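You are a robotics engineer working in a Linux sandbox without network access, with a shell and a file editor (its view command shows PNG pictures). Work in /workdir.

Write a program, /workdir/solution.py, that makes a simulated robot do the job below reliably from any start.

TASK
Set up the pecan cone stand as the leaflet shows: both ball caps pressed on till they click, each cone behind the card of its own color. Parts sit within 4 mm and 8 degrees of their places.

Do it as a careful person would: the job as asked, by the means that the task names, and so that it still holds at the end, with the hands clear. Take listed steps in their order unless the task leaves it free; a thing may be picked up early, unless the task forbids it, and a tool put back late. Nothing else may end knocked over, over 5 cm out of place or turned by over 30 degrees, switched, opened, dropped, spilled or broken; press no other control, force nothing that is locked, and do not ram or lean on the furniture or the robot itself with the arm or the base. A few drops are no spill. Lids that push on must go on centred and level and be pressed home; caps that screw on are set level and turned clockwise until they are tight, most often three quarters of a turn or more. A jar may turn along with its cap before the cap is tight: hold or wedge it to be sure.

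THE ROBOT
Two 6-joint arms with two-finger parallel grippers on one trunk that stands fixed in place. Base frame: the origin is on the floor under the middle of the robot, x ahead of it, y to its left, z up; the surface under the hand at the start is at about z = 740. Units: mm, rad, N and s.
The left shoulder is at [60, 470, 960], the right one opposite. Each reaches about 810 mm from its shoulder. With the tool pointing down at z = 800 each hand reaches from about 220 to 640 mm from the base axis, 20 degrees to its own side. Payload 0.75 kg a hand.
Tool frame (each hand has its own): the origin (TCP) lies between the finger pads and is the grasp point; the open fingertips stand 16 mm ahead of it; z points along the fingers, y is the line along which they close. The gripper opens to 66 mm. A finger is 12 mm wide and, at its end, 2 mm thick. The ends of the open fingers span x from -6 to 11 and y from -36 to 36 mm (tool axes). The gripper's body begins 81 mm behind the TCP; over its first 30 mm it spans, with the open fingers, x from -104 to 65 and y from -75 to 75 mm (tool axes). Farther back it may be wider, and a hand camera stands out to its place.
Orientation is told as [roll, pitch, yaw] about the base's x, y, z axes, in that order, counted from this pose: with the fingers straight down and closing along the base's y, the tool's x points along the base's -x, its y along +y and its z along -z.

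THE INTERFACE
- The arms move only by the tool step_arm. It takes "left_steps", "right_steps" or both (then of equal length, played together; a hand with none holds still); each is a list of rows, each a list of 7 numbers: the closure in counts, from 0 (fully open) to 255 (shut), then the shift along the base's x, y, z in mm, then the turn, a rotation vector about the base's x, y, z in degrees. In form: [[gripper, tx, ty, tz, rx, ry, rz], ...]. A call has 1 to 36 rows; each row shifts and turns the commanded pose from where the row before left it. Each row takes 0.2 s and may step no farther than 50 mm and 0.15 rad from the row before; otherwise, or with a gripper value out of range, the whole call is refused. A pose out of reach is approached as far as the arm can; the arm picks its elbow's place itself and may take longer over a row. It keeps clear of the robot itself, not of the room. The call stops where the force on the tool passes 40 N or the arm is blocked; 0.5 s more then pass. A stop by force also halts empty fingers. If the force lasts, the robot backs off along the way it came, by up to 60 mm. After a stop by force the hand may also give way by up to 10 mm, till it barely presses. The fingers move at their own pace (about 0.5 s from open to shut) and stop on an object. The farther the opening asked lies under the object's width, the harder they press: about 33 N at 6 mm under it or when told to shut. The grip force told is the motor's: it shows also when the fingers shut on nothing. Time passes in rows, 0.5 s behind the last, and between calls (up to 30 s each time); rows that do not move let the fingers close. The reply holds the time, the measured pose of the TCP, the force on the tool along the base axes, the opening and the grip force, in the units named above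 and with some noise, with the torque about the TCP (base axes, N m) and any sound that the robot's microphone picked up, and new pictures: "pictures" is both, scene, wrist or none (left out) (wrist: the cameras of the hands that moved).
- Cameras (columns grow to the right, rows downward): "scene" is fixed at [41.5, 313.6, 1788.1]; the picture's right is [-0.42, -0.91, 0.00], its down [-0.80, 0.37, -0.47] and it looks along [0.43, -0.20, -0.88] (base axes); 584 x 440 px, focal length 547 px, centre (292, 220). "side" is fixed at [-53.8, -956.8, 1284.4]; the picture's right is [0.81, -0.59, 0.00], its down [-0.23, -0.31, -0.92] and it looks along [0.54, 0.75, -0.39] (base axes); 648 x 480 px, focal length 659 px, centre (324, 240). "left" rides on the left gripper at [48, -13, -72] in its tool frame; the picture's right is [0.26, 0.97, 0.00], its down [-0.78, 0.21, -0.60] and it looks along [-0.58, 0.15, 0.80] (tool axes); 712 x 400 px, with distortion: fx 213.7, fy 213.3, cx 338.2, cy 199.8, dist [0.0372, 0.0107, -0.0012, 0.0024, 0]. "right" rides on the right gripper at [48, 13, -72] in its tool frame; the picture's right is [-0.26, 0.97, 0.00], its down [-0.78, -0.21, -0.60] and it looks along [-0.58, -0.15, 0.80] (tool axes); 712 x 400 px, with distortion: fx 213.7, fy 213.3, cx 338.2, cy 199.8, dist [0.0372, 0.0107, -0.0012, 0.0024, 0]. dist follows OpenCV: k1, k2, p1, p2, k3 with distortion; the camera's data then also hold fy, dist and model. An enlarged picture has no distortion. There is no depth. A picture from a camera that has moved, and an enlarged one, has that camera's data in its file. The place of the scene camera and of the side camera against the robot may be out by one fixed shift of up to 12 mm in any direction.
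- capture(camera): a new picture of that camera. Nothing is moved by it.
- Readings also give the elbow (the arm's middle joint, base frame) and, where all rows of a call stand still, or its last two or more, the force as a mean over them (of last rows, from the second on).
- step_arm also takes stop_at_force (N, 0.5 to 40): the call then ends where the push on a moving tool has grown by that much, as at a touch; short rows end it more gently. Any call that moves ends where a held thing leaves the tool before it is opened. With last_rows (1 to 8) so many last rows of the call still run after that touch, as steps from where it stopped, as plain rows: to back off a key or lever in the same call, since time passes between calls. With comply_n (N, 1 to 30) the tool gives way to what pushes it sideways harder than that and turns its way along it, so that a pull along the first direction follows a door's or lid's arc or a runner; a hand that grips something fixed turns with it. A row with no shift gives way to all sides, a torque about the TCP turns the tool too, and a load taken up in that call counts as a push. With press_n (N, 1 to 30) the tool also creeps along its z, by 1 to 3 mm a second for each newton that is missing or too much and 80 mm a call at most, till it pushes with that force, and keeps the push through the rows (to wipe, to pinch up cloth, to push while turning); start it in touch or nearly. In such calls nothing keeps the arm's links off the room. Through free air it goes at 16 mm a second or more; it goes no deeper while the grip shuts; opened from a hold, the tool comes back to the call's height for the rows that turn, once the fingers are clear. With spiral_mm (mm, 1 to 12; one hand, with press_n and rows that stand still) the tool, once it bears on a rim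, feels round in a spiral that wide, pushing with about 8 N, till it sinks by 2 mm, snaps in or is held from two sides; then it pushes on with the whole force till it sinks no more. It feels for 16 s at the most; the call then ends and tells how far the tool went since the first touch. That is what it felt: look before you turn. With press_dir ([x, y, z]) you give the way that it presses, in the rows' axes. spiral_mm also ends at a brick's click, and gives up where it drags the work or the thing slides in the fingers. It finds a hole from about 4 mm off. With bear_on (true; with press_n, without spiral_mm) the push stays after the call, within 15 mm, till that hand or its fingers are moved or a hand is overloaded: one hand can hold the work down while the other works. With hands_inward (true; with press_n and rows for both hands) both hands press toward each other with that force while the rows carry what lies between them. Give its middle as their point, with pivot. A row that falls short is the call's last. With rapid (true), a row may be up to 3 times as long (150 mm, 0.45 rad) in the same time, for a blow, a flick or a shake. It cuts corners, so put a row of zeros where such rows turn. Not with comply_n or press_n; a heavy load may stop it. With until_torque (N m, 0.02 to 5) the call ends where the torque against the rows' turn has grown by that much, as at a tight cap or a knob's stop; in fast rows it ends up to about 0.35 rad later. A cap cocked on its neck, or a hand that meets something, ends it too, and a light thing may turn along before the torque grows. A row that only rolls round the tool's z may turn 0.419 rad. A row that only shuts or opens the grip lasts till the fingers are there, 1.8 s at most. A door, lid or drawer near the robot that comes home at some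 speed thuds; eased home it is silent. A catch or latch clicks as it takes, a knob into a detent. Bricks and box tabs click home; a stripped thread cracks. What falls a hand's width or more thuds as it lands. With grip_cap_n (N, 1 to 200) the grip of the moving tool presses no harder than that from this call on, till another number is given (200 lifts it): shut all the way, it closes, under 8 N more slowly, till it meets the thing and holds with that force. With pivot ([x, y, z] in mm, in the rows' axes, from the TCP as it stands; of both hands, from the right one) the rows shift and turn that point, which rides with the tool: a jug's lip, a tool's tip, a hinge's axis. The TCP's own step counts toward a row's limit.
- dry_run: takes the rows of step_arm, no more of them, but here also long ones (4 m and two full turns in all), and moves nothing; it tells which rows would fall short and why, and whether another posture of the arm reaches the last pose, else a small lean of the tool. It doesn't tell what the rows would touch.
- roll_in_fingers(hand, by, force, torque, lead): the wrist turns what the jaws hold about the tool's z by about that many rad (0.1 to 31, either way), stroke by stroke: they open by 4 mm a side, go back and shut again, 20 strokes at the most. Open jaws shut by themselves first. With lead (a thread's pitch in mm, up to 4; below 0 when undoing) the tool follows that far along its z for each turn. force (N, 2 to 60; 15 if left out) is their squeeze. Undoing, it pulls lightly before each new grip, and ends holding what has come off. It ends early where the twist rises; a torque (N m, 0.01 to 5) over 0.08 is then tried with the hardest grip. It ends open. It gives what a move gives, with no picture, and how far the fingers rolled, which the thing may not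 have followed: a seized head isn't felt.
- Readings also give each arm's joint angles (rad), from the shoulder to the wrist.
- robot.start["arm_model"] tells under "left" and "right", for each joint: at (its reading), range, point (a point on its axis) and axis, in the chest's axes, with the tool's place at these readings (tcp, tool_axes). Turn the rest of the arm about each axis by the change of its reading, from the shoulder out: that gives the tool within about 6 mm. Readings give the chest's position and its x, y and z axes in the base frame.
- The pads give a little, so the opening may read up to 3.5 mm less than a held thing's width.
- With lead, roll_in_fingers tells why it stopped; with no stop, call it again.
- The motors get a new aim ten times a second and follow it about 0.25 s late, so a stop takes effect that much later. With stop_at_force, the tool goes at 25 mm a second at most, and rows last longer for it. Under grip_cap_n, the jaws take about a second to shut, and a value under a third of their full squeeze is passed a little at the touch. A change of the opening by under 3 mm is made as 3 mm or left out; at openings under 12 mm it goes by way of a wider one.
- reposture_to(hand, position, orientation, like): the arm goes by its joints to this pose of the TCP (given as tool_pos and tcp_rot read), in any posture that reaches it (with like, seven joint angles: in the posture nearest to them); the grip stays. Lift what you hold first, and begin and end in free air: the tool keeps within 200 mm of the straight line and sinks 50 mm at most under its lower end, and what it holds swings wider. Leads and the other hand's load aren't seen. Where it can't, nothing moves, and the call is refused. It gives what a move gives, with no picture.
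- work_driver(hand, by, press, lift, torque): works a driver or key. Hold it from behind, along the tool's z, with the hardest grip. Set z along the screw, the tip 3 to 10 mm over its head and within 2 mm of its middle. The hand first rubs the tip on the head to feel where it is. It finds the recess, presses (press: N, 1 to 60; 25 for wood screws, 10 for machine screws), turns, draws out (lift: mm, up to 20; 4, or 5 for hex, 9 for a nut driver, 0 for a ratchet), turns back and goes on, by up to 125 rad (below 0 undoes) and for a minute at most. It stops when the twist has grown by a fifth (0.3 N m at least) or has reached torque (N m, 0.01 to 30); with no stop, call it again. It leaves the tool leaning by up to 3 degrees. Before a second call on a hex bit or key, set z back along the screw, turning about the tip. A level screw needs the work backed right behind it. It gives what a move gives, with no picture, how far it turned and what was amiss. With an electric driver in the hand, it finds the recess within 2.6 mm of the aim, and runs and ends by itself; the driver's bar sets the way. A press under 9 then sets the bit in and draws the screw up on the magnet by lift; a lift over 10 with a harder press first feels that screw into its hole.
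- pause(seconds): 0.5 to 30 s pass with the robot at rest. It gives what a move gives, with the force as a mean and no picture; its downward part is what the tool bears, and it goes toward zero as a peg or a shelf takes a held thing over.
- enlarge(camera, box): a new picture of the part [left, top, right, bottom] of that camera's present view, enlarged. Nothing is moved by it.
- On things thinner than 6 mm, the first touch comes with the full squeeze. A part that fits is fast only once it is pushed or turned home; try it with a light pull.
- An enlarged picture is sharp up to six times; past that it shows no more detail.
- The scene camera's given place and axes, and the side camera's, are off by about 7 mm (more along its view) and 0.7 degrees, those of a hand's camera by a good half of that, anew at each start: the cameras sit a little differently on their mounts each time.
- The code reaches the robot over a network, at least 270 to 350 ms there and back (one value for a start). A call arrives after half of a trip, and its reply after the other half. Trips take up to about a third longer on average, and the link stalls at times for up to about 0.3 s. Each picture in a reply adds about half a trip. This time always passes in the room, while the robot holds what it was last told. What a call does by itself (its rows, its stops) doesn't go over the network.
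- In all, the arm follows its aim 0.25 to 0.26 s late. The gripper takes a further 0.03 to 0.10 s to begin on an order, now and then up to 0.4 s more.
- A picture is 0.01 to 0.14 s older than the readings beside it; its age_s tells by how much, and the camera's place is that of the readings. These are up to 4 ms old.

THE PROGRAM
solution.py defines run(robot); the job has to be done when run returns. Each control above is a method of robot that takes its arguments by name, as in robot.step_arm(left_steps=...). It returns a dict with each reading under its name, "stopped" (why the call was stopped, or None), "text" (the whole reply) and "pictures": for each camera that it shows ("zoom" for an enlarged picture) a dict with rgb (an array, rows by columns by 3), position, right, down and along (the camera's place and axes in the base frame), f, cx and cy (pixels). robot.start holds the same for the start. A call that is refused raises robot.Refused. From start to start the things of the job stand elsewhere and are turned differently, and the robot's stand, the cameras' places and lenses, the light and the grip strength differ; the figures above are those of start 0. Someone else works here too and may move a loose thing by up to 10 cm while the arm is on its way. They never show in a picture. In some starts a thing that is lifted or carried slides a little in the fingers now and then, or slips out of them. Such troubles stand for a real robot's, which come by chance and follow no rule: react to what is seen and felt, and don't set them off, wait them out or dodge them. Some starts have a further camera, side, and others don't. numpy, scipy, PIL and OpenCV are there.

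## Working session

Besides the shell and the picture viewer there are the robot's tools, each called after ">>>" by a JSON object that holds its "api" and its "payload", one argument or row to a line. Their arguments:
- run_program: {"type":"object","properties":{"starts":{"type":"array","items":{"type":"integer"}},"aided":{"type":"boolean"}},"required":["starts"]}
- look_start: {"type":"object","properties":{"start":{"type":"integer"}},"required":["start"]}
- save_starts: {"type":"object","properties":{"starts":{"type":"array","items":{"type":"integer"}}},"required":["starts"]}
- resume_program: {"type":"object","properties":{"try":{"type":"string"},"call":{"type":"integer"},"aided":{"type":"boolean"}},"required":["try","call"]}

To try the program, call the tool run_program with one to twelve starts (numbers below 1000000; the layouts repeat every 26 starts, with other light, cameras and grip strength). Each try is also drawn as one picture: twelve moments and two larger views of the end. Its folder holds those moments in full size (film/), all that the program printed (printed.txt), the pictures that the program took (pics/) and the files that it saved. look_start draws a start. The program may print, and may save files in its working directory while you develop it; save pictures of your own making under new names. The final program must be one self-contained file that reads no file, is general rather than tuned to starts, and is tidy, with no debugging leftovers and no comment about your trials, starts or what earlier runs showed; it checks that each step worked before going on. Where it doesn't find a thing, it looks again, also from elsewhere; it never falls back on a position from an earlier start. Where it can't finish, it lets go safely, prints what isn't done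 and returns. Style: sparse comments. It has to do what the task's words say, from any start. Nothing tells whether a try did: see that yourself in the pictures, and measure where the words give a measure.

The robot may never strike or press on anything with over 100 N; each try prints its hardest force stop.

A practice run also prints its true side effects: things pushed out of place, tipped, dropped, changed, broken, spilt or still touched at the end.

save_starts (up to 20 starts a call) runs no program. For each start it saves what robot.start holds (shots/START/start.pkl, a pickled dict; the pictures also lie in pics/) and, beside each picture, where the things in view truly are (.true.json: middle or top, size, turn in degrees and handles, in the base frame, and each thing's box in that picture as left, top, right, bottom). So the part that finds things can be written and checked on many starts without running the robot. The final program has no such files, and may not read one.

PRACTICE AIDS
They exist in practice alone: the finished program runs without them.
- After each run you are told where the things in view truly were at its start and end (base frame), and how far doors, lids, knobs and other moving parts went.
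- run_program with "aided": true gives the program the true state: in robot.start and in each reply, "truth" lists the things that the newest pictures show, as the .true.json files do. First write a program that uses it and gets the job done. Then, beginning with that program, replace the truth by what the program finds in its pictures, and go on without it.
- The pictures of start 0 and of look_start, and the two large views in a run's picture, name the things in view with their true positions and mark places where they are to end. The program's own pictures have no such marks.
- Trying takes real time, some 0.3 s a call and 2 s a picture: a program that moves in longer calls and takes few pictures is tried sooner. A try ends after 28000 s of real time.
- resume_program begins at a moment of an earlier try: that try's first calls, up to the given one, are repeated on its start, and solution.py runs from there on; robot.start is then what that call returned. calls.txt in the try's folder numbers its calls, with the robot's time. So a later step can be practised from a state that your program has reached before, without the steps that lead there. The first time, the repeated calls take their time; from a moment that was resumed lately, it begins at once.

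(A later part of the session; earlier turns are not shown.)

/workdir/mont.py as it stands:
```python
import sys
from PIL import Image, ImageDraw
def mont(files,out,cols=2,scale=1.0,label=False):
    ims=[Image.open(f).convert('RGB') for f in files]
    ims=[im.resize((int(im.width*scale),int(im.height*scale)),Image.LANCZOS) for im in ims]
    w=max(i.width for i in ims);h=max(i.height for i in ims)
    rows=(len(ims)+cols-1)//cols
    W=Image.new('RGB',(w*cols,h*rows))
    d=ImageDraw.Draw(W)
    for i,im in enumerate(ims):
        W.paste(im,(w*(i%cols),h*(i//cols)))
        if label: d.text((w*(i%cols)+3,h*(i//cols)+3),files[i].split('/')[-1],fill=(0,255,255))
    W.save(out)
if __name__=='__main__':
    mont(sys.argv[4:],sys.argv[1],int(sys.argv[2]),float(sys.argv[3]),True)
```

```bash
cd /workdir; R=$(ls -d runs/* | tail -1); cat $R/printed.txt; python3 mont.py /tmp/a.png 2 1.2 $R/wl.png $R/wl_all.png $R/gr.png $R/gr2.png
```

```text
/workdir/runs/005_start0 vm 2 True
start 0.0 [379.0, 173.8, 982.0] [0.012, 0.011, -0.003] F [0.0, 0.1, 0.6] [-0.01, 0.02, 0.0] q [0.749, 0.29, 0.0, 1.445, 0.0, 1.424, 0.744] 65.9 None wall 0.00
time_s: 0.9
left_tool_pos: [379.0, 173.7, 982.0]
left_tcp_rot: [0.012, 0.012, -0.003]
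left_contact_force: [-2.1, 1.5, -0.2]
left_mean force: [-1.65, 1.07, -0.99]
left_moment: [-0.03, -0.2, -0.03]
left_gripper_width: 65.9
left_grip_force: 0.1
left_joint angles: [0.749, 0.29, 0.0, 1.445, 0.0, 1.424, 0.744]
left_elbow: [165.1, 373.0, 1231.1]
right_tool_pos: [349.1, -688.0, 1009.5]
right_tcp_rot: [0.018, 0.023, -0.002]
right_contact_force: [2.4, -1.3, 0.9]
right_mean force: [1.27, -0.88, 0.08]
right_moment: [-0.04, 0.04, 0.01]
right_gripper_width: 65.9
right_grip_force: 0.0
right_joint angles: [-0.646, 0.04, 0.0, 1.693, 0.0, 1.438, -0.646]
right_elbow: [117.1, -513.0, 1257.0]
left joints allow a turn about the tool's z of: [3.665, -2.269]
chest position: [0.1, 0.2, 959.9]
chest axes: [[1.0, 0.0, 0.0], [0.0, 1.0, 0.0], [0.0, 0.0, 1.0]]
dict_keys(['stopped', 'text', 'time_s', 'left_tool_pos', 'left_tcp_rot', 'left_contact_force', 'left_mean force', 'left_moment', 'left_gripper_width', 'left_grip_force', 'left_joint angles', 'left_elbow', 'right_tool_pos', 'right_tcp_rot', 'right_contact_force', 'right_mean force', 'right_moment', 'right_gripper_width', 'right_grip_force', 'right_joint angles', 'right_elbow', "left joints allow a turn about the tool's z of", 'chest position', 'chest axes', 'pictures'])
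zero 0.9 [379.0, 173.7, 982.0] [0.012, 0.012, -0.003] F [-2.1, 1.5, -0.2] [-0.03, -0.2, -0.03] q [0.749, 0.29, 0.0, 1.445, 0.0, 1.424, 0.744] 65.9 None wall 0.64
zero 1.9 [379.0, 173.7, 982.0] [0.012, 0.012, -0.003] F [-0.9, 1.3, -0.5] [-0.07, -0.14, 0.01] q [0.749, 0.29, 0.0, 1.445, 0.0, 1.424, 0.744] 65.9 None wall 1.39
zero 3.0 [379.0, 173.7, 982.1] [0.012, 0.012, -0.003] F [-0.6, 1.0, -1.3] [-0.01, -0.17, 0.02] q [0.749, 0.29, 0.0, 1.445, 0.0, 1.424, 0.744] 65.9 None wall 2.04
zero 4.0 [379.1, 173.7, 982.1] [0.012, 0.012, -0.003] F [-1.0, 1.4, -1.5] [-0.02, -0.14, -0.03] q [0.747, 0.29, 0.0, 1.443, 0.0, 1.424, 0.744] 65.9 None wall 2.70
ax0 1 5.1 [379.1, 173.7, 982.1] [0.012, 0.012, -0.003] F [-1.3, 1.0, -1.5] [0.0, -0.13, -0.01] q [0.747, 0.29, 0.0, 1.443, 0.0, 1.424, 0.744] 65.9 None wall 3.25
ax0 1 6.1 [379.8, 173.9, 983.0] [0.011, 0.012, -0.003] F [-6.0, 6.6, -2.7] [-0.08, -0.24, 0.0] q [0.747, 0.29, 0.0, 1.442, 0.0, 1.428, 0.742] 65.9 None wall 4.23
ax0 1 7.1 [380.7, 174.9, 983.2] [0.011, 0.012, -0.003] F [-6.0, 6.4, -2.7] [-0.09, -0.2, 0.01] q [0.744, 0.29, 0.0, 1.44, 0.0, 1.428, 0.74] 65.9 None wall 4.92
ax0 1 8.2 [381.1, 174.9, 983.5] [0.011, 0.011, -0.003] F [-6.7, 7.1, -3.4] [-0.09, -0.19, 0.01] q [0.744, 0.291, 0.0, 1.438, 0.0, 1.429, 0.738] 65.9 None wall 5.61
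ax0 1 9.2 [381.9, 174.6, 983.1] [0.011, 0.012, -0.003] F [-7.6, 6.2, -2.7] [-0.08, -0.19, 0.02] q [0.742, 0.293, 0.0, 1.435, 0.0, 1.429, 0.738] 65.9 None wall 6.27
ax0 1 10.2 [383.6, 173.8, 983.6] [0.011, 0.011, -0.003] F [-7.8, 5.7, -2.6] [-0.11, -0.22, 0.01] q [0.742, 0.298, 0.0, 1.424, 0.0, 1.433, 0.737] 65.9 None wall 6.90
ax0 -1 11.3 [383.7, 173.8, 983.6] [0.011, 0.011, -0.003] F [-0.7, 0.8, 1.2] [0.1, 0.06, 0.01] q [0.74, 0.3, 0.0, 1.424, 0.0, 1.433, 0.737] 65.9 None wall 7.81
ax0 -1 12.3 [383.7, 173.8, 983.5] [0.011, 0.011, -0.003] F [2.7, -2.9, 2.5] [0.21, 0.09, -0.01] q [0.74, 0.3, 0.0, 1.424, 0.0, 1.433, 0.737] 65.9 None wall 8.49
ax0 -1 13.3 [383.6, 173.9, 983.4] [0.011, 0.012, -0.003] F [4.8, -3.1, 2.4] [0.08, 0.07, -0.05] q [0.74, 0.3, 0.0, 1.424, 0.0, 1.433, 0.737] 65.9 None wall 9.17
ax0 -1 14.4 [382.7, 174.5, 981.9] [0.014, 0.016, -0.004] F [5.8, -5.4, 3.1] [0.16, 0.08, 0.01] q [0.74, 0.3, 0.0, 1.431, 0.0, 1.433, 0.737] 65.9 None wall 9.89
ax0 -1 15.5 [382.4, 174.3, 981.8] [0.014, 0.016, -0.004] F [4.3, -4.7, 1.6] [0.13, 0.08, -0.03] q [0.742, 0.298, 0.0, 1.431, 0.0, 1.433, 0.737] 65.9 None wall 10.64
ax0 -1 16.5 [381.3, 174.6, 980.5] [0.016, 0.017, -0.004] F [7.2, -5.9, 2.2] [0.19, 0.1, -0.02] q [0.744, 0.298, 0.0, 1.435, 0.002, 1.431, 0.738] 65.9 None wall 11.54
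ax0 -1 17.5 [380.3, 174.6, 979.5] [0.018, 0.019, -0.003] F [7.6, -7.1, 1.5] [0.17, 0.08, -0.05] q [0.745, 0.298, 0.0, 1.44, 0.002, 1.429, 0.74] 65.9 None wall 12.22
ax0 -1 18.6 [380.0, 174.6, 978.6] [0.018, 0.019, -0.003] F [8.3, -6.2, 1.4] [0.16, 0.06, -0.05] q [0.745, 0.298, 0.0, 1.443, 0.002, 1.426, 0.74] 65.9 None wall 12.90
ax0 -1 19.6 [378.5, 175.0, 976.8] [0.021, 0.023, -0.004] F [9.2, -8.3, 1.5] [0.23, 0.12, -0.01] q [0.747, 0.298, 0.0, 1.45, 0.002, 1.424, 0.742] 65.9 None wall 13.57
ax0 -1 20.6 [376.7, 174.2, 977.0] [0.019, 0.023, -0.004] F [9.1, -8.7, 2.3] [0.16, 0.12, -0.03] q [0.75, 0.295, 0.0, 1.454, 0.002, 1.422, 0.745] 65.9 None wall 14.23
ax1 1 21.7 [376.6, 174.2, 977.2] [0.019, 0.023, -0.004] F [8.3, -7.5, 1.3] [0.17, 0.08, -0.05] q [0.75, 0.295, 0.0, 1.454, 0.002, 1.422, 0.745] 65.9 None wall 15.18
ax1 1 22.7 [376.2, 174.6, 977.4] [0.019, 0.023, -0.004] F [8.9, -8.1, 0.2] [0.18, 0.11, -0.01] q [0.75, 0.293, 0.0, 1.456, 0.002, 1.422, 0.745] 65.9 None wall 15.75
ax1 1 23.8 [375.6, 175.2, 976.7] [0.019, 0.023, -0.004] F [8.1, -8.0, 2.3] [0.14, 0.08, -0.01] q [0.75, 0.29, 0.0, 1.463, 0.002, 1.419, 0.745] 65.9 None wall 16.45
ax1 1 24.8 [374.8, 175.9, 976.7] [0.019, 0.023, -0.004] F [8.8, -8.1, 1.5] [0.14, 0.11, 0.01] q [0.75, 0.286, 0.0, 1.466, 0.002, 1.419, 0.745] 65.9 None wall 17.11
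ax1 1 25.8 [375.7, 176.9, 976.8] [0.019, 0.023, -0.004] F [8.5, -8.6, 1.1] [0.16, 0.08, 0.04] q [0.749, 0.286, 0.0, 1.468, 0.002, 1.419, 0.744] 65.9 None wall 17.80
ax1 1 26.9 [375.2, 177.5, 977.1] [0.019, 0.023, -0.004] F [8.6, -7.6, 0.3] [0.15, 0.1, 0.01] q [0.747, 0.283, 0.0, 1.471, 0.002, 1.417, 0.744] 65.9 None wall 18.70
ax1 -1 27.9 [375.1, 177.6, 977.1] [0.019, 0.023, -0.004] F [7.3, -7.1, 1.2] [0.17, 0.09, 0.0] q [0.747, 0.283, 0.0, 1.471, 0.002, 1.417, 0.744] 65.9 None wall 19.35
ax1 -1 29.0 [375.1, 177.6, 977.2] [0.019, 0.023, -0.004] F [3.6, -3.0, -0.9] [0.07, 0.01, 0.01] q [0.747, 0.283, 0.0, 1.471, 0.002, 1.417, 0.744] 65.9 None wall 19.94
ax1 -1 30.1 [375.1, 177.6, 977.4] [0.019, 0.023, -0.004] F [2.0, -2.8, -2.0] [0.02, -0.06, 0.0] q [0.747, 0.283, 0.0, 1.471, 0.002, 1.417, 0.744] 65.9 None wall 20.51
ax1 -1 31.1 [375.1, 177.6, 977.6] [0.019, 0.021, -0.004] F [-3.2, 3.1, -3.9] [-0.1, -0.17, -0.02] q [0.747, 0.283, 0.0, 1.471, 0.002, 1.417, 0.744] 65.9 None wall 21.09
ax1 -1 32.1 [375.0, 177.1, 978.0] [0.018, 0.021, -0.003] F [-3.0, 3.7, -4.1] [-0.04, -0.13, -0.01] q [0.749, 0.283, 0.0, 1.47, 0.002, 1.417, 0.744] 65.9 None wall 21.78
ax1 -1 33.2 [376.2, 176.1, 980.1] [0.014, 0.017, -0.004] F [-4.3, 3.5, -3.9] [-0.12, -0.14, -0.01] q [0.749, 0.281, 0.0, 1.463, 0.002, 1.419, 0.744] 65.9 None wall 22.21
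ax1 -1 34.2 [376.0, 175.3, 980.9] [0.012, 0.016, -0.004] F [-5.5, 4.6, -3.6] [-0.13, -0.13, 0.01] q [0.75, 0.281, 0.0, 1.459, 0.002, 1.421, 0.745] 65.9 None wall 22.86
ax1 -1 35.3 [375.7, 174.1, 982.0] [0.012, 0.014, -0.004] F [-5.5, 5.7, -3.5] [-0.12, -0.18, -0.02] q [0.752, 0.283, 0.0, 1.456, 0.002, 1.422, 0.747] 65.9 None wall 23.38
ax1 -1 36.3 [375.3, 173.4, 982.3] [0.01, 0.014, -0.004] F [-3.7, 4.2, -2.7] [-0.1, -0.08, -0.04] q [0.754, 0.283, 0.0, 1.456, 0.002, 1.422, 0.749] 65.9 None wall 23.90
ax1 -1 37.3 [375.7, 172.9, 982.9] [0.011, 0.012, -0.003] F [-6.2, 7.1, -3.7] [-0.08, -0.15, -0.02] q [0.754, 0.283, 0.0, 1.452, 0.002, 1.422, 0.749] 65.9 None wall 24.62
ax2 1 38.4 [374.9, 172.4, 982.9] [0.011, 0.014, -0.004] F [-5.5, 5.6, -2.7] [-0.13, -0.17, 0.0] q [0.756, 0.283, 0.0, 1.452, 0.002, 1.424, 0.75] 65.9 None wall 25.16
ax2 1 39.4 [374.0, 172.3, 983.2] [0.012, 0.016, -0.005] F [-5.1, 6.2, -2.3] [-0.13, -0.16, -0.04] q [0.757, 0.283, 0.0, 1.45, 0.002, 1.428, 0.752] 65.9 None wall 25.71
ax2 1 40.5 [374.1, 172.0, 984.3] [0.012, 0.016, -0.005] F [-6.1, 5.1, -3.1] [-0.15, -0.15, 0.01] q [0.757, 0.283, 0.0, 1.447, 0.002, 1.433, 0.752] 65.9 None wall 26.48
ax2 1 41.5 [374.3, 171.9, 985.2] [0.014, 0.015, -0.005] F [-5.1, 5.4, -4.0] [-0.1, -0.17, -0.02] q [0.757, 0.283, 0.0, 1.443, 0.002, 1.436, 0.752] 65.9 None wall 27.21
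ax2 1 42.5 [374.4, 171.8, 985.4] [0.012, 0.016, -0.005] F [-5.2, 5.2, -2.7] [-0.12, -0.16, -0.02] q [0.759, 0.283, 0.0, 1.443, 0.002, 1.436, 0.752] 65.9 None wall 27.92
ax2 1 43.5 [374.6, 171.5, 986.6] [0.012, 0.016, -0.005] F [-5.4, 5.0, -3.8] [-0.14, -0.17, -0.02] q [0.759, 0.283, 0.0, 1.438, 0.002, 1.44, 0.752] 65.9 None wall 28.67
ax2 -1 44.6 [374.7, 171.4, 986.7] [0.012, 0.016, -0.005] F [-0.6, 1.6, -1.4] [0.03, 0.02, -0.05] q [0.759, 0.283, 0.0, 1.438, 0.002, 1.44, 0.752] 65.9 None wall 29.41
ax2 -1 45.7 [374.8, 171.3, 986.7] [0.012, 0.014, -0.005] F [0.0, 0.7, 0.9] [0.16, 0.14, 0.0] q [0.759, 0.283, 0.0, 1.438, 0.002, 1.44, 0.752] 65.9 None wall 30.18
ax2 -1 46.7 [374.9, 171.0, 986.7] [0.01, 0.014, -0.005] F [-3.6, 4.3, 1.1] [0.16, 0.14, -0.03] q [0.759, 0.283, 0.0, 1.438, 0.002, 1.438, 0.752] 65.9 None wall 30.91
ax2 -1 47.8 [375.6, 170.5, 986.8] [0.009, 0.01, -0.005] F [-0.7, -0.3, 2.4] [0.12, 0.14, -0.03] q [0.759, 0.283, 0.0, 1.438, 0.002, 1.435, 0.752] 65.9 None wall 31.84
ax2 -1 48.8 [375.8, 170.2, 986.7] [0.007, 0.009, -0.005] F [-1.4, 0.4, 1.9] [0.18, 0.15, -0.01] q [0.759, 0.283, 0.0, 1.438, 0.002, 1.433, 0.752] 65.9 None wall 32.54
ax2 -1 49.8 [375.9, 170.0, 985.9] [0.006, 0.007, -0.005] F [1.9, -1.5, 3.1] [0.15, 0.14, 0.02] q [0.759, 0.284, 0.0, 1.44, 0.002, 1.428, 0.752] 65.9 None wall 33.25
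ax2 -1 50.8 [376.1, 169.8, 985.6] [0.006, 0.007, -0.005] F [0.5, -1.1, 3.7] [0.14, 0.13, 0.02] q [0.759, 0.284, 0.0, 1.44, 0.002, 1.426, 0.752] 65.9 None wall 33.97
ax2 -1 51.9 [375.8, 170.0, 983.7] [0.006, 0.007, -0.005] F [2.3, -2.1, 4.1] [0.15, 0.11, -0.01] q [0.759, 0.284, 0.0, 1.447, 0.002, 1.421, 0.752] 65.9 None wall 34.71
ax2 -1 52.9 [376.0, 169.7, 983.5] [0.004, 0.007, -0.005] F [0.9, -0.9, 3.2] [0.19, 0.1, 0.01] q [0.759, 0.284, 0.0, 1.447, 0.002, 1.419, 0.752] 65.9 None wall 35.70
ax2 -1 54.0 [375.8, 170.1, 982.0] [0.006, 0.007, -0.005] F [2.7, -2.0, 3.3] [0.14, 0.16, 0.0] q [0.759, 0.284, 0.0, 1.452, 0.002, 1.414, 0.752] 65.9 None wall 36.43
y 20 55.0 [375.8, 188.5, 973.3] [0.017, 0.023, -0.002] F [8.7, -7.0, 1.9] [0.11, 0.12, 0.03] q [0.728, 0.262, 0.0, 1.515, 0.002, 1.393, 0.724] 65.9 None wall 37.18
pause 56.8 [375.6, 188.7, 973.1] [0.017, 0.023, -0.002] F [7.9, -7.8, 1.2] [0.16, 0.13, 0.01] q [0.728, 0.26, 0.0, 1.518, 0.002, 1.393, 0.724] 65.9 None wall 38.13
y -20 57.8 [374.2, 172.0, 978.5] [0.008, 0.012, -0.007] F [-5.9, 6.3, -2.2] [-0.11, -0.11, 0.02] q [0.759, 0.283, 0.0, 1.468, 0.002, 1.408, 0.75] 65.9 None wall 38.70
pause 59.7 [374.6, 171.5, 978.9] [0.009, 0.012, -0.005] F [-6.2, 6.5, -2.6] [-0.14, -0.1, -0.02] q [0.759, 0.284, 0.0, 1.464, 0.002, 1.408, 0.75] 65.9 None wall 39.72
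y 20 60.7 [375.9, 189.0, 973.3] [0.018, 0.023, -0.002] F [8.7, -7.8, 0.6] [0.1, 0.16, 0.04] q [0.726, 0.262, 0.0, 1.517, 0.002, 1.395, 0.723] 65.9 None wall 40.20
pause 62.5 [375.5, 189.4, 973.4] [0.018, 0.023, -0.002] F [7.4, -6.5, 1.1] [0.14, 0.13, 0.0] q [0.726, 0.26, 0.0, 1.518, 0.002, 1.393, 0.723] 65.9 None wall 40.98
y -20 63.6 [373.8, 173.2, 978.8] [0.008, 0.013, -0.007] F [-6.8, 6.5, -3.7] [-0.11, -0.15, -0.04] q [0.757, 0.279, 0.0, 1.47, 0.002, 1.408, 0.749] 65.9 None wall 41.46
pause 65.4 [374.2, 172.8, 979.0] [0.008, 0.013, -0.007] F [-6.0, 6.1, -3.1] [-0.08, -0.12, -0.01] q [0.757, 0.281, 0.0, 1.468, 0.002, 1.408, 0.749] 65.9 None wall 42.51
left hand would fall short: row 1 (row 1: the arm is stretched; short by 229.0 mm and 0.0 rad; no clear posture reaches the last pose from here) dict_keys(['stopped', 'text', 'left hand would fall short', 'pictures'])
wl (398, 712, 3) {'position': array([ 326.9,  160. , 1051.1]), 'right': array([-0.2483,  0.9686,  0.0117]), 'down': array([0.7844, 0.1938, 0.5892]), 'along': array([ 0.5684,  0.1554, -0.8079]), 'f': 851.1, 'cx': 350.0, 'cy': 395.5, 'age_s': 0.045} 43.810938596725464
wl_all (398, 712, 3) {'position': array([ 327. ,  160. , 1051.2]), 'right': array([-0.2483,  0.9686,  0.0116]), 'down': array([0.7844, 0.1939, 0.5893]), 'along': array([ 0.5685,  0.1553, -0.8079]), 'f': 220.1, 'cx': 346.0, 'cy': 198.0, 'age_s': 0.03} 45.03161931037903
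gr (480, 648, 3) {'position': array([ -53.8, -956.8, 1284.4]), 'right': array([ 0.8099, -0.5866,  0.    ]), 'down': array([-0.2277, -0.3143, -0.9216]), 'along': array([ 0.5406,  0.7464, -0.3881]), 'f': 1376.1, 'cx': -28.2, 'cy': 146.1, 'age_s': 0.038} 46.672237396240234
time_s: 69.5
left_tool_pos: [374.4, 172.3, 979.4]
left_tcp_rot: [0.008, 0.011, -0.007]
left_contact_force: [-5.0, 4.6, -1.8]
left_mean force: [-5.21, 5.06, -1.68]
left_moment: [-0.08, -0.09, -0.03]
left_gripper_width: 65.9
left_grip_force: 0.0
left_joint angles: [0.757, 0.283, 0.0, 1.464, 0.002, 1.408, 0.749]
left_elbow: [162.0, 373.1, 1232.2]
right_tool_pos: [348.6, -687.9, 1009.6]
right_tcp_rot: [0.016, 0.023, -0.003]
right_contact_force: [-1.9, 1.1, -0.6]
right_mean force: [-0.96, 0.9, -0.78]
right_moment: [-0.08, 0.01, -0.02]
right_gripper_width: 0.0
right_grip_force: 22.2
right_joint angles: [-0.648, 0.038, 0.0, 1.693, 0.0, 1.438, -0.644]
right_elbow: [117.1, -513.0, 1257.0]
right joints allow a turn about the tool's z of: [3.665, -2.269]
chest position: [0.1, 0.2, 959.9]
chest axes: [[1.0, 0.0, 0.0], [0.0, 1.0, 0.0], [0.0, 0.0, 1.0]]
gr2 (480, 648, 3) {'position': array([ -53.8, -956.8, 1284.4]), 'right': array([ 0.8099, -0.5866,  0.    ]), 'down': array([-0.2277, -0.3143, -0.9216]), 'along': array([ 0.5406,  0.7464, -0.3881]), 'f': 1376.1, 'cx': -28.2, 'cy': 146.1, 'age_s': 0.057} 49.90446591377258
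```

View /tmp/a.png

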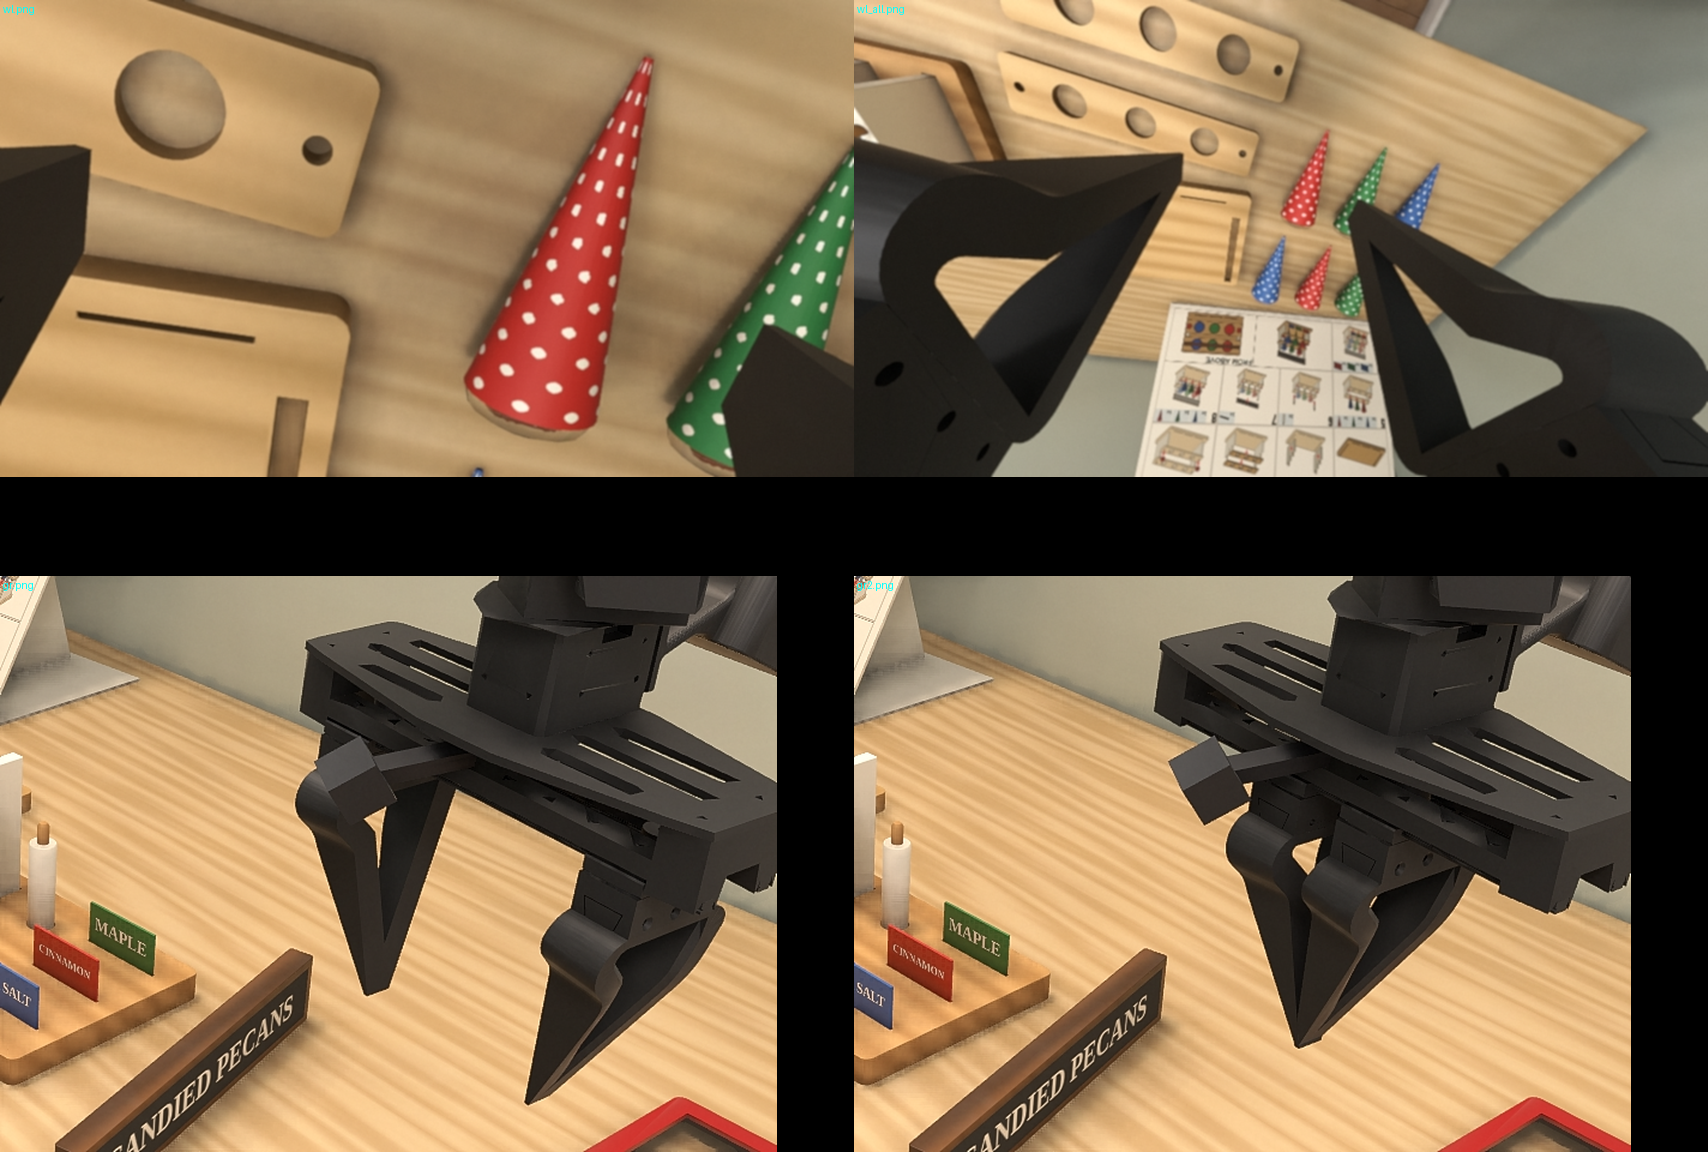

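```bash
mkdir -p /workdir/dev; cd /workdir
cat > dev/kin.py <<'E'
import numpy as np
from scipy.spatial.transform import Rotation
SIGN={'left':-1.0,'right':1.0}
SH={'left':np.array([60.,470,960]),'right':np.array([60.,-470,960])}
UP,FORE,HAND,BEND=305.94,300.0,199.7,0.1974
LIM=np.array([[-3.054,3.054],[-1.815,1.2217],[0.035,3.106],[-3.054,3.054],[-1.8326,2.199],[-3.054,3.054]])
def rx(a): c,s=np.cos(a),np.sin(a); return np.array([[1,0,0],[0,c,-s],[0,s,c]])
def ry(a): c,s=np.cos(a),np.sin(a); return np.array([[c,0,s],[0,1,0],[-s,0,c]])
def rz(a): c,s=np.cos(a),np.sin(a); return np.array([[c,-s,0],[s,c,0],[0,0,1]])
DOWN=np.diag([-1.,1,-1])
def pose(R=None,p=(0,0,0)):
    T=np.eye(4)
    if R is not None: T[:3,:3]=R
    T[:3,3]=p; return T
def inv(T): return pose(T[:3,:3].T,-T[:3,:3].T@T[:3,3])
def rv(R): return Rotation.from_matrix(R).as_rotvec()
def rot(v): return Rotation.from_rotvec(v).as_matrix()
def read_pose(r,h):
    a=r[h+'_tcp_rot']; return pose(rz(a[2])@ry(a[1])@rx(a[0])@DOWN,r[h+'_tool_pos'])
def read_q(r,h): return np.delete(np.array(r[h+'_joint angles'],float),2)
def chain(h,q):
    s=SIGN[h]; R0=rz(s*q[0]); e=SH[h]+R0@ry(q[1]+BEND)[:,2]*UP
    R2=R0@ry(q[1]+q[2]); w=e+R2[:,2]*FORE; R3=R2@rz(s*q[3]); R4=R3@ry(q[4]); R=R4@rz(s*q[5])
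    T=pose(R,w+R[:,2]*HAND)
    ax=np.array([[0,0,s],R0[:,1],R0[:,1],s*R2[:,2],R3[:,1],s*R[:,2]]); pt=np.array([SH[h],SH[h],e,w,w,w])
    return T,ax,pt
def fk(h,q): return chain(h,q)[0]
def jac(h,q):
    T,ax,pt=chain(h,q); return np.vstack([np.cross(ax,T[:3,3]-pt).T,ax.T])
def ik(h,T,like=None):
    s=SIGN[h]; w=T[:3,3]-HAND*T[:3,2]-SH[h]; d=np.linalg.norm(w)
    if d>UP+FORE-0.5: return None
    az=np.arctan2(w[1],w[0]); el=np.arctan2(np.hypot(w[0],w[1]),w[2])
    a=np.arccos((UP*UP+d*d-FORE*FORE)/(2*UP*d)); b=np.arccos((FORE*FORE+d*d-UP*UP)/(2*FORE*d))
    q1=el-a-BEND; q2=el+b-q1
    M=(rz(az)@ry(el+b)).T@T[:3,:3]
    q4=np.arccos(np.clip(M[2,2],-1,1)); q3=np.arctan2(M[1,2],M[0,2]); q5=np.arctan2(M[2,1],-M[2,0])
    wrap=lambda x:(x+np.pi)%(2*np.pi)-np.pi
    A=np.array([s*az,q1,q2,s*q3,q4,s*q5]); B=np.array([s*az,q1,q2,wrap(s*q3+np.pi),-q4,wrap(s*q5+np.pi)])
    if like is None: return A
    return A if abs(A-like).sum()<=abs(B-like).sum() else B
def tool(p,yaw=0,lean=0,az=None):
    """yaw of hand (deg), lean outward (deg) towards azimuth az"""
    az=np.radians(yaw if az is None else az)
    return pose(rot(np.array([np.sin(az),-np.cos(az),0])*np.radians(lean))@rz(np.radians(yaw))@DOWN,p)
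E
cat > dev/logr.py <<'E'
import pickle,time,numpy as np,cv2
class Log:
    """wraps the robot and records each call"""
    def __init__(s,robot,name='log.pkl'):
        s.r=robot; s.f=open(name,'wb'); s.Refused=robot.Refused; s.start=robot.start; s.n=0; s.put('start',{},robot.start)
    def put(s,name,kw,r,note=None):
        r=dict(r); pics={}
        for c,p in (r.get('pictures') or {}).items():
            p=dict(p); p['png']=cv2.imencode('.png',p.pop('rgb'))[1]; pics[c]=p
        r['pictures']=pics
        pickle.dump((name,kw,r),s.f); s.f.flush()
    def note(s,**kw):
        pickle.dump(('note',kw,{}),s.f); s.f.flush()
    def __getattr__(s,name):
        def call(**kw):
            r=getattr(s.r,name)(**kw); s.n+=1; s.put(name,kw,r); return r
        return call
def load(path):
    out=[]
    with open(path,'rb') as f:
        while True:
            try: n,kw,r=pickle.load(f)
            except Exception: break
            out.append((n,kw,r))
    return out
def pic(p):
    p=dict(p); p['rgb']=cv2.imdecode(p['png'],1); return p
E
cat > dev/basic.py <<'E'
import numpy as np
from kin import *
class Bot:
    def __init__(s,robot):
        s.robot=robot; s.last=robot.start
        s.cmd={}; s.grip={'left':0,'right':0}
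        for h in SH:
            T=read_pose(s.last,h); s.cmd[h]=pose(DOWN,T[:3,3]+[0,0,8])
    def T(s,h): return read_pose(s.last,h)
    def rows(s,h,Ts):
        out=[]; A=s.cmd[h]
        for B in Ts:
            out.append([int(s.grip[h])]+[float(v) for v in B[:3,3]-A[:3,3]]+[float(v) for v in np.degrees(rv(B[:3,:3]@A[:3,:3].T))]); A=B
        s.cmd[h]=A; return out
    def go(s,goals,step=35,still=0,line=False,n=None,**kw):
        Q={h:(ik(h,s.cmd[h]),ik(h,T)) for h,T in goals.items()}
        if n is None:
            n=1
            for h,T in goals.items():
                n=max(n,np.linalg.norm(T[:3,3]-s.cmd[h][:3,3])*1.25/step,np.linalg.norm(rv(T[:3,:3]@s.cmd[h][:3,:3].T))/0.1,abs(Q[h][1]-Q[h][0]).max()/0.1)
            n=int(np.ceil(n))
        R={}
        for h,T in goals.items():
            A=s.cmd[h]
            if line: Ts=[pose(rot(rv(T[:3,:3]@A[:3,:3].T)*t)@A[:3,:3],A[:3,3]+(T[:3,3]-A[:3,3])*t) for t in np.arange(1,n+1)/n]
            else: Ts=[fk(h,Q[h][0]+(Q[h][1]-Q[h][0])*t) for t in np.arange(1,n+1)/n]
            R[h]=s.rows(h,Ts+[T]*still)
        for i in range(0,n+still,36):
            s.last=s.robot.step_arm(**{h+'_steps':R[h][i:i+36] for h in R},**kw)
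            if s.last['stopped']: print('STOPPED',s.last['stopped'])
        if hasattr(s.robot,'note'): s.robot.note(cmd={h:T.copy() for h,T in s.cmd.items()})
        return s.last
    def zoom_at(s,cam,P,mag):
        p=s.robot.start['pictures'][cam]; d=np.array(P)-p['position']; z=d@p['along']
        u,v=p['cx']+p['f']*(d@p['right'])/z,p['cy']+p['f']*(d@p['down'])/z
        H,W=p['rgb'].shape[:2]; w,hh=W/mag/2,H/mag/2
        u=np.clip(u,w,W-w); v=np.clip(v,hh,H-hh)
        return s.robot.enlarge(camera=cam,box=[int(u-w),int(v-hh),int(u+w),int(v+hh)])
E
cat > solution.py <<'E'
import sys; sys.path.insert(0,'/workdir/dev')
from basic import *; from logr import Log
def run(robot):
    robot=Log(robot); b=Bot(robot)
    b.go({'left':tool([200,620,1100],0),'right':tool([200,-650,1100],0)},still=2)
    for cam in ('scene','side'):
        for P,m in (([592,70,756],3.2),([592,170,756],6),([592,-30,756],6),([400,60,750],3.2),([400,160,750],6),([510,-150,820],4.5),([520,-270,770],4.5),([516,-409,762],3.5),([455,255,760],6),([365,-100,750],6)):
            b.zoom_at(cam,P,m)
    rng=np.random.default_rng(0)
    def view(h):
        robot.enlarge(camera=h,box=[178,0,534,200])
    for i in range(26):
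        while True:
            TL=tool([rng.uniform(330,560),rng.uniform(90,330),rng.uniform(840,960)],rng.uniform(-140,30),rng.uniform(-5,35),rng.uniform(-70,-10))
            TR=tool([rng.uniform(330,520),rng.uniform(-350,-150),rng.uniform(920,980)],rng.uniform(-30,140),rng.uniform(-5,35),rng.uniform(10,70))
            qs=ik('left',TL),ik('right',TR)
            if all(q is not None and q[2]>0.6 and abs(q[5])<2 and q[4]>0.4 for q in qs) and np.linalg.norm(TL[:3,3]-TR[:3,3])>330: break
        b.go({'left':TL,'right':TR},still=3)
        view('left'); view('right')
E
```

```text
(no output)
```

>>> {"api": "run_program", "payload": {
  "starts": [0]
}}

```text
start 0: the program ran to its end; ended at 152 s after 99 calls; force stops 0; side effects: none; picture: runs/006_start0/film.png
truly, at the start (base frame, mm): stand base middle [592.0, 70.0, 748.0], turned -85.0 degrees; end board middle [510.0, -123.0, 812.0], turned -86.0 degrees; cone shelf middle [355.0, 70.0, 745.0], turned -90.0 degrees; sign post middle [558.0, -220.0, 788.0], turned -86.0 degrees; end board middle [513.0, -173.0, 812.0], turned -86.0 degrees; cone shelf middle [441.0, 55.0, 745.0], turned -92.0 degrees; sign post middle [474.0, -225.0, 788.0], turned -86.0 degrees; sign board middle [516.0, -409.0, 762.0], turned -164.0 degrees; red pecan cone middle [455.0, 255.0, 753.0], turned -90.0 degrees; red pecan cone middle [615.0, 331.0, 753.0], turned -90.0 degrees; red flavor card middle [524.0, -286.0, 766.0], turned -86.0 degrees; green pecan cone middle [455.0, 331.0, 753.0], turned -90.0 degrees; green pecan cone middle [615.0, 407.0, 753.0], turned -90.0 degrees; green flavor card middle [572.0, -283.0, 766.0], turned -86.0 degrees; blue pecan cone middle [455.0, 407.0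, 753.0], turned -90.0 degrees; blue pecan cone middle [615.0, 255.0, 753.0], turned -90.0 degrees
truly, at the end (base frame, mm): stand base middle [586.0, 67.0, 748.0], turned -84.0 degrees; end board middle [510.0, -123.0, 812.0], turned -86.0 degrees; cone shelf middle [355.0, 70.0, 745.0], turned -90.0 degrees; sign post middle [558.0, -220.0, 788.0], turned -86.0 degrees; end board middle [513.0, -173.0, 812.0], turned -86.0 degrees; cone shelf middle [441.0, 55.0, 745.0], turned -92.0 degrees; sign post middle [474.0, -225.0, 788.0], turned -86.0 degrees; sign board middle [516.0, -409.0, 762.0], turned -164.0 degrees; red pecan cone middle [455.0, 255.0, 753.0], turned -90.0 degrees; red pecan cone middle [615.0, 331.0, 753.0], turned -90.0 degrees; red flavor card middle [524.0, -286.0, 766.0], turned -86.0 degrees; green pecan cone middle [455.0, 331.0, 753.0], turned -90.0 degrees; green pecan cone middle [615.0, 407.0, 753.0], turned -90.0 degrees; green flavor card middle [572.0, -283.0, 766.0], turned -86.0 degrees; blue pecan cone middle [455.0, 407.0, 753.0], turned -90.0 degrees; blue pecan cone middle [615.0, 255.0, 753.0], turned -90.0 degrees
STOPPED stopped in row 18 (left hand): the arm was blocked (hand on something outside); the commanded pose is now the measured one
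```

```bash
cd /workdir; cat > /tmp/t.py <<'E'
import sys; sys.path.insert(0,'/workdir/dev')
from logr import *; from kin import *
L=load('runs/006_start0/log.pkl')
np.set_printoptions(precision=1,suppress=True)
for i,(n,kw,r) in enumerate(L):
    if n=='step_arm':
        print(i,r['time_s'],len(kw['left_steps']),r['left_tool_pos'],np.degrees(r['left_tcp_rot']),r.get('left_mean force'),L[i+1][1]['cmd']['left'][:3,3], r['stopped'] and 'STOP', [k for k in r if 'sound' in k])
E
python3 /tmp/t.py; R=runs/006_start0; python3 mont.py /tmp/a.png 3 1 $R/pics/00[2-9]_zoom.png $R/pics/01[01]_zoom.png; ls $R/pics | head -60 | tr '\n' ' '
```

```text
1 4.3 20 [266.1, 569.2, 1091.4] [ -3.5  -1.7 -17.1] None [ 200.  620. 1100.] STOP []
23 21.0 28 [539.9, 109.2, 830.0] [  14.6   17.6 -152.3] [-9.06, 6.86, 1.59] [476.5 154.7 844.9] None []
27 28.4 28 [592.3, 50.2, 910.3] [  25.7   -1.8 -129. ] [-4.3, 2.95, 1.4] [527.2  98.1 927.6] None []
31 35.7 27 [541.1, 132.2, 933.4] [-16.  -17.7  11.5] [11.53, -8.58, -1.03] [471.5 182.1 959.7] None []
35 42.7 26 [510.5, 252.5, 931.7] [  8.5 -13.9 -97.8] [9.1, -3.78, -1.82] [441.7 303.5 952.1] None []
39 46.6 10 [417.8, 242.7, 920.0] [  19.8  -20.8 -120.8] [8.12, -2.98, -1.53] [349.3 289.8 934.5] None []
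43 51.4 15 [496.1, 272.7, 888.1] [ 15.5  -6.6 -86.5] [-6.87, 3.79, 0.87] [431.3 319.1 900. ] None []
47 57.0 19 [491.3, 218.6, 913.9] [-1.8 -1.1  0.7] [-9.57, 5.49, -0.93] [425.4 266.3 925.3] None []
51 62.3 17 [430.2, 274.0, 930.6] [-11.3 -11.4 -16.3] [9.11, -4.1, -0.72] [364.2 323.4 946.8] None []
55 66.4 11 [474.8, 145.9, 942.4] [ -2.7  -6.4 -61.7] [-9.91, 6.95, -2.1] [409.2 193.3 955.9] None []
59 70.8 13 [583.2, 174.4, 864.5] [ 20.1 -17.1 -91.2] [1.62, -1.27, 2.77] [516.2 224.5 874.6] None []
63 75.9 16 [488.3, 257.4, 825.3] [ -3.1 -12.2 -17.7] [9.47, -4.6, -3.42] [423.5 308.4 845.2] None []
67 79.8 10 [595.1, 100.9, 840.7] [ -9.7 -23.4 -41.6] [-13.96, 7.78, 0.64] [528.  149.3 856.9] None []
71 82.4 15 [578.5, 81.6, 862.8] [ -9.7 -17.4 -48.2] None [450.4 111.3 957.8] None []
75 85.6 20 [590.4, 116.9, 865.8] [ -7.1 -23.4 -75.7] None [462.9 234.5 955.5] None []
79 92.4 25 [656.9, 86.8, 857.8] [-46.9  -3.3  50.3] [-13.23, 8.21, 1.61] [530.9 203.4 949.5] None []
83 97.1 14 [611.6, 49.4, 833.5] [-22.4 -28.1  -4.9] [-14.49, 10.01, 1.41] [485.  166.3 925.3] None []
87 101.3 12 [499.0, 201.8, 841.8] [-34.3 -36.    4.3] [7.53, -3.93, -5.07] [372.1 321.1 936.1] None []
91 107.0 19 [684.6, 158.5, 808.1] [-44.9 -30.2  -2.3] [-15.78, 4.31, 3.75] [558.6 277.5 898.3] None []
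95 112.9 20 [538.1, 74.4, 799.0] [-20.5 -23.8 -64.5] [11.77, -6.64, -5.0] [413.3 190.2 905. ] None []
99 119.3 29 [634.4, 72.9, 851.5] [-31.2 -14.5  61.2] None [524.1 191.8 957.6] None []
103 124.2 30 [600.3, 27.2, 818.6] [-20.1 -26.  -23.3] None [461.3 112.5 887. ] None []
107 129.4 24 [660.6, 115.0, 788.2] [-31.4 -15.6  61.7] None [536.3 230.  844.8] None []
111 135.9 23 [627.9, 80.5, 852.9] [-20.8 -35.  -38.8] [-16.9, 7.98, 1.36] [503.2 195.4 910.6] None []
115 141.4 22 [615.0, 60.0, 805.3] [-24.6 -11.4  43.8] None [490.1 168.7 861. ] None []
119 143.4 8 [614.4, 66.0, 798.1] [-22.9 -11.8  41.5] None [511.5 223.6 866.7] None []
123 150.9 28 [527.7, 168.1, 886.4] [-30.1 -30.4 -26.1] [10.45, -4.56, -3.79] [420.7 328.1 950.8] None []
000_left.json 000_left.png 000_right.json 000_right.png 000_scene.json 000_scene.png 000_side.json 000_side.png 002_zoom.json 002_zoom.png 003_zoom.json 003_zoom.png 005_zoom.json 005_zoom.png 006_zoom.json 006_zoom.png 007_zoom.json 007_zoom.png 008_zoom.json 008_zoom.png 009_zoom.json 009_zoom.png 010_zoom.json 010_zoom.png 011_zoom.json 011_zoom.png 012_zoom.json 012_zoom.png 013_zoom.json 013_zoom.png 014_zoom.json 014_zoom.png 016_zoom.json 016_zoom.png 017_zoom.json 017_zoom.png 018_zoom.json 018_zoom.png 019_zoom.json 019_zoom.png 020_zoom.json 020_zoom.png 021_zoom.json 021_zoom.png 022_zoom.json 022_zoom.png 023_zoom.json 023_zoom.png 026_zoom.json 026_zoom.png 027_zoom.json 027_zoom.png 030_zoom.json 030_zoom.png 031_zoom.json 031_zoom.png 034_zoom.json 034_zoom.png 035_zoom.json 035_zoom.png 
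```

View /workdir/runs/006_start0/film.png

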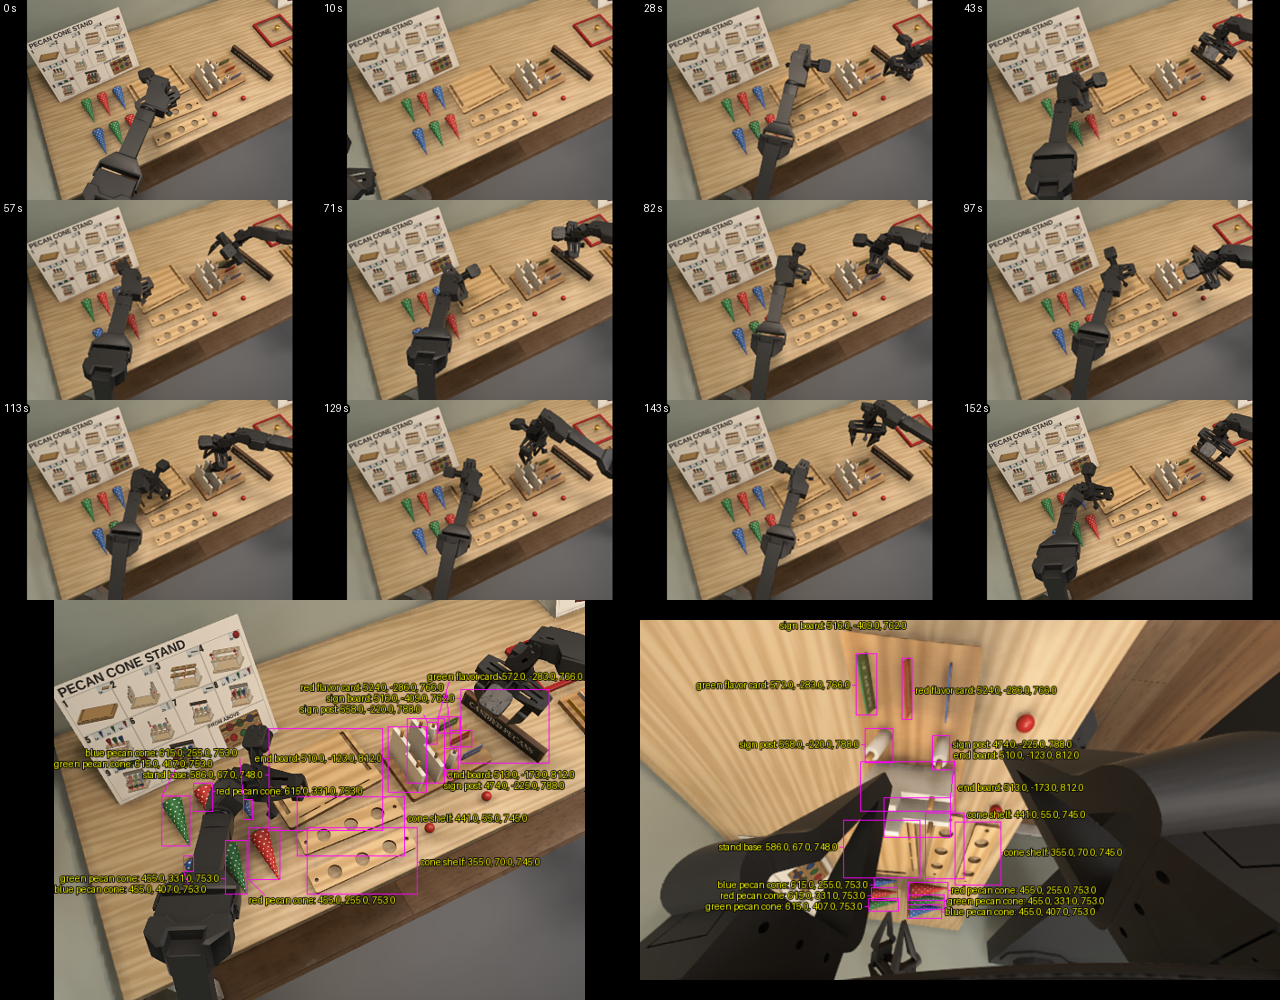

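```bash
cd /workdir; cat > /tmp/t.py <<'E'
import sys; sys.path.insert(0,'/workdir/dev')
from logr import *; from kin import *
from PIL import Image
L=load('runs/006_start0/log.pkl')
P=[pic(r['pictures']['zoom']) for n,kw,r in L if n=='enlarge']
for i,p in enumerate(P): Image.fromarray(p['rgb']).save(f'/tmp/z{i:02d}.png')
print(len(P))
E
python3 /tmp/t.py; python3 mont.py /tmp/a.png 3 1 /tmp/z0[0-5].png /tmp/z0[7-9].png; python3 mont.py /tmp/b.png 3 0.9 /tmp/z1[0-8].png
```

```text
72
```

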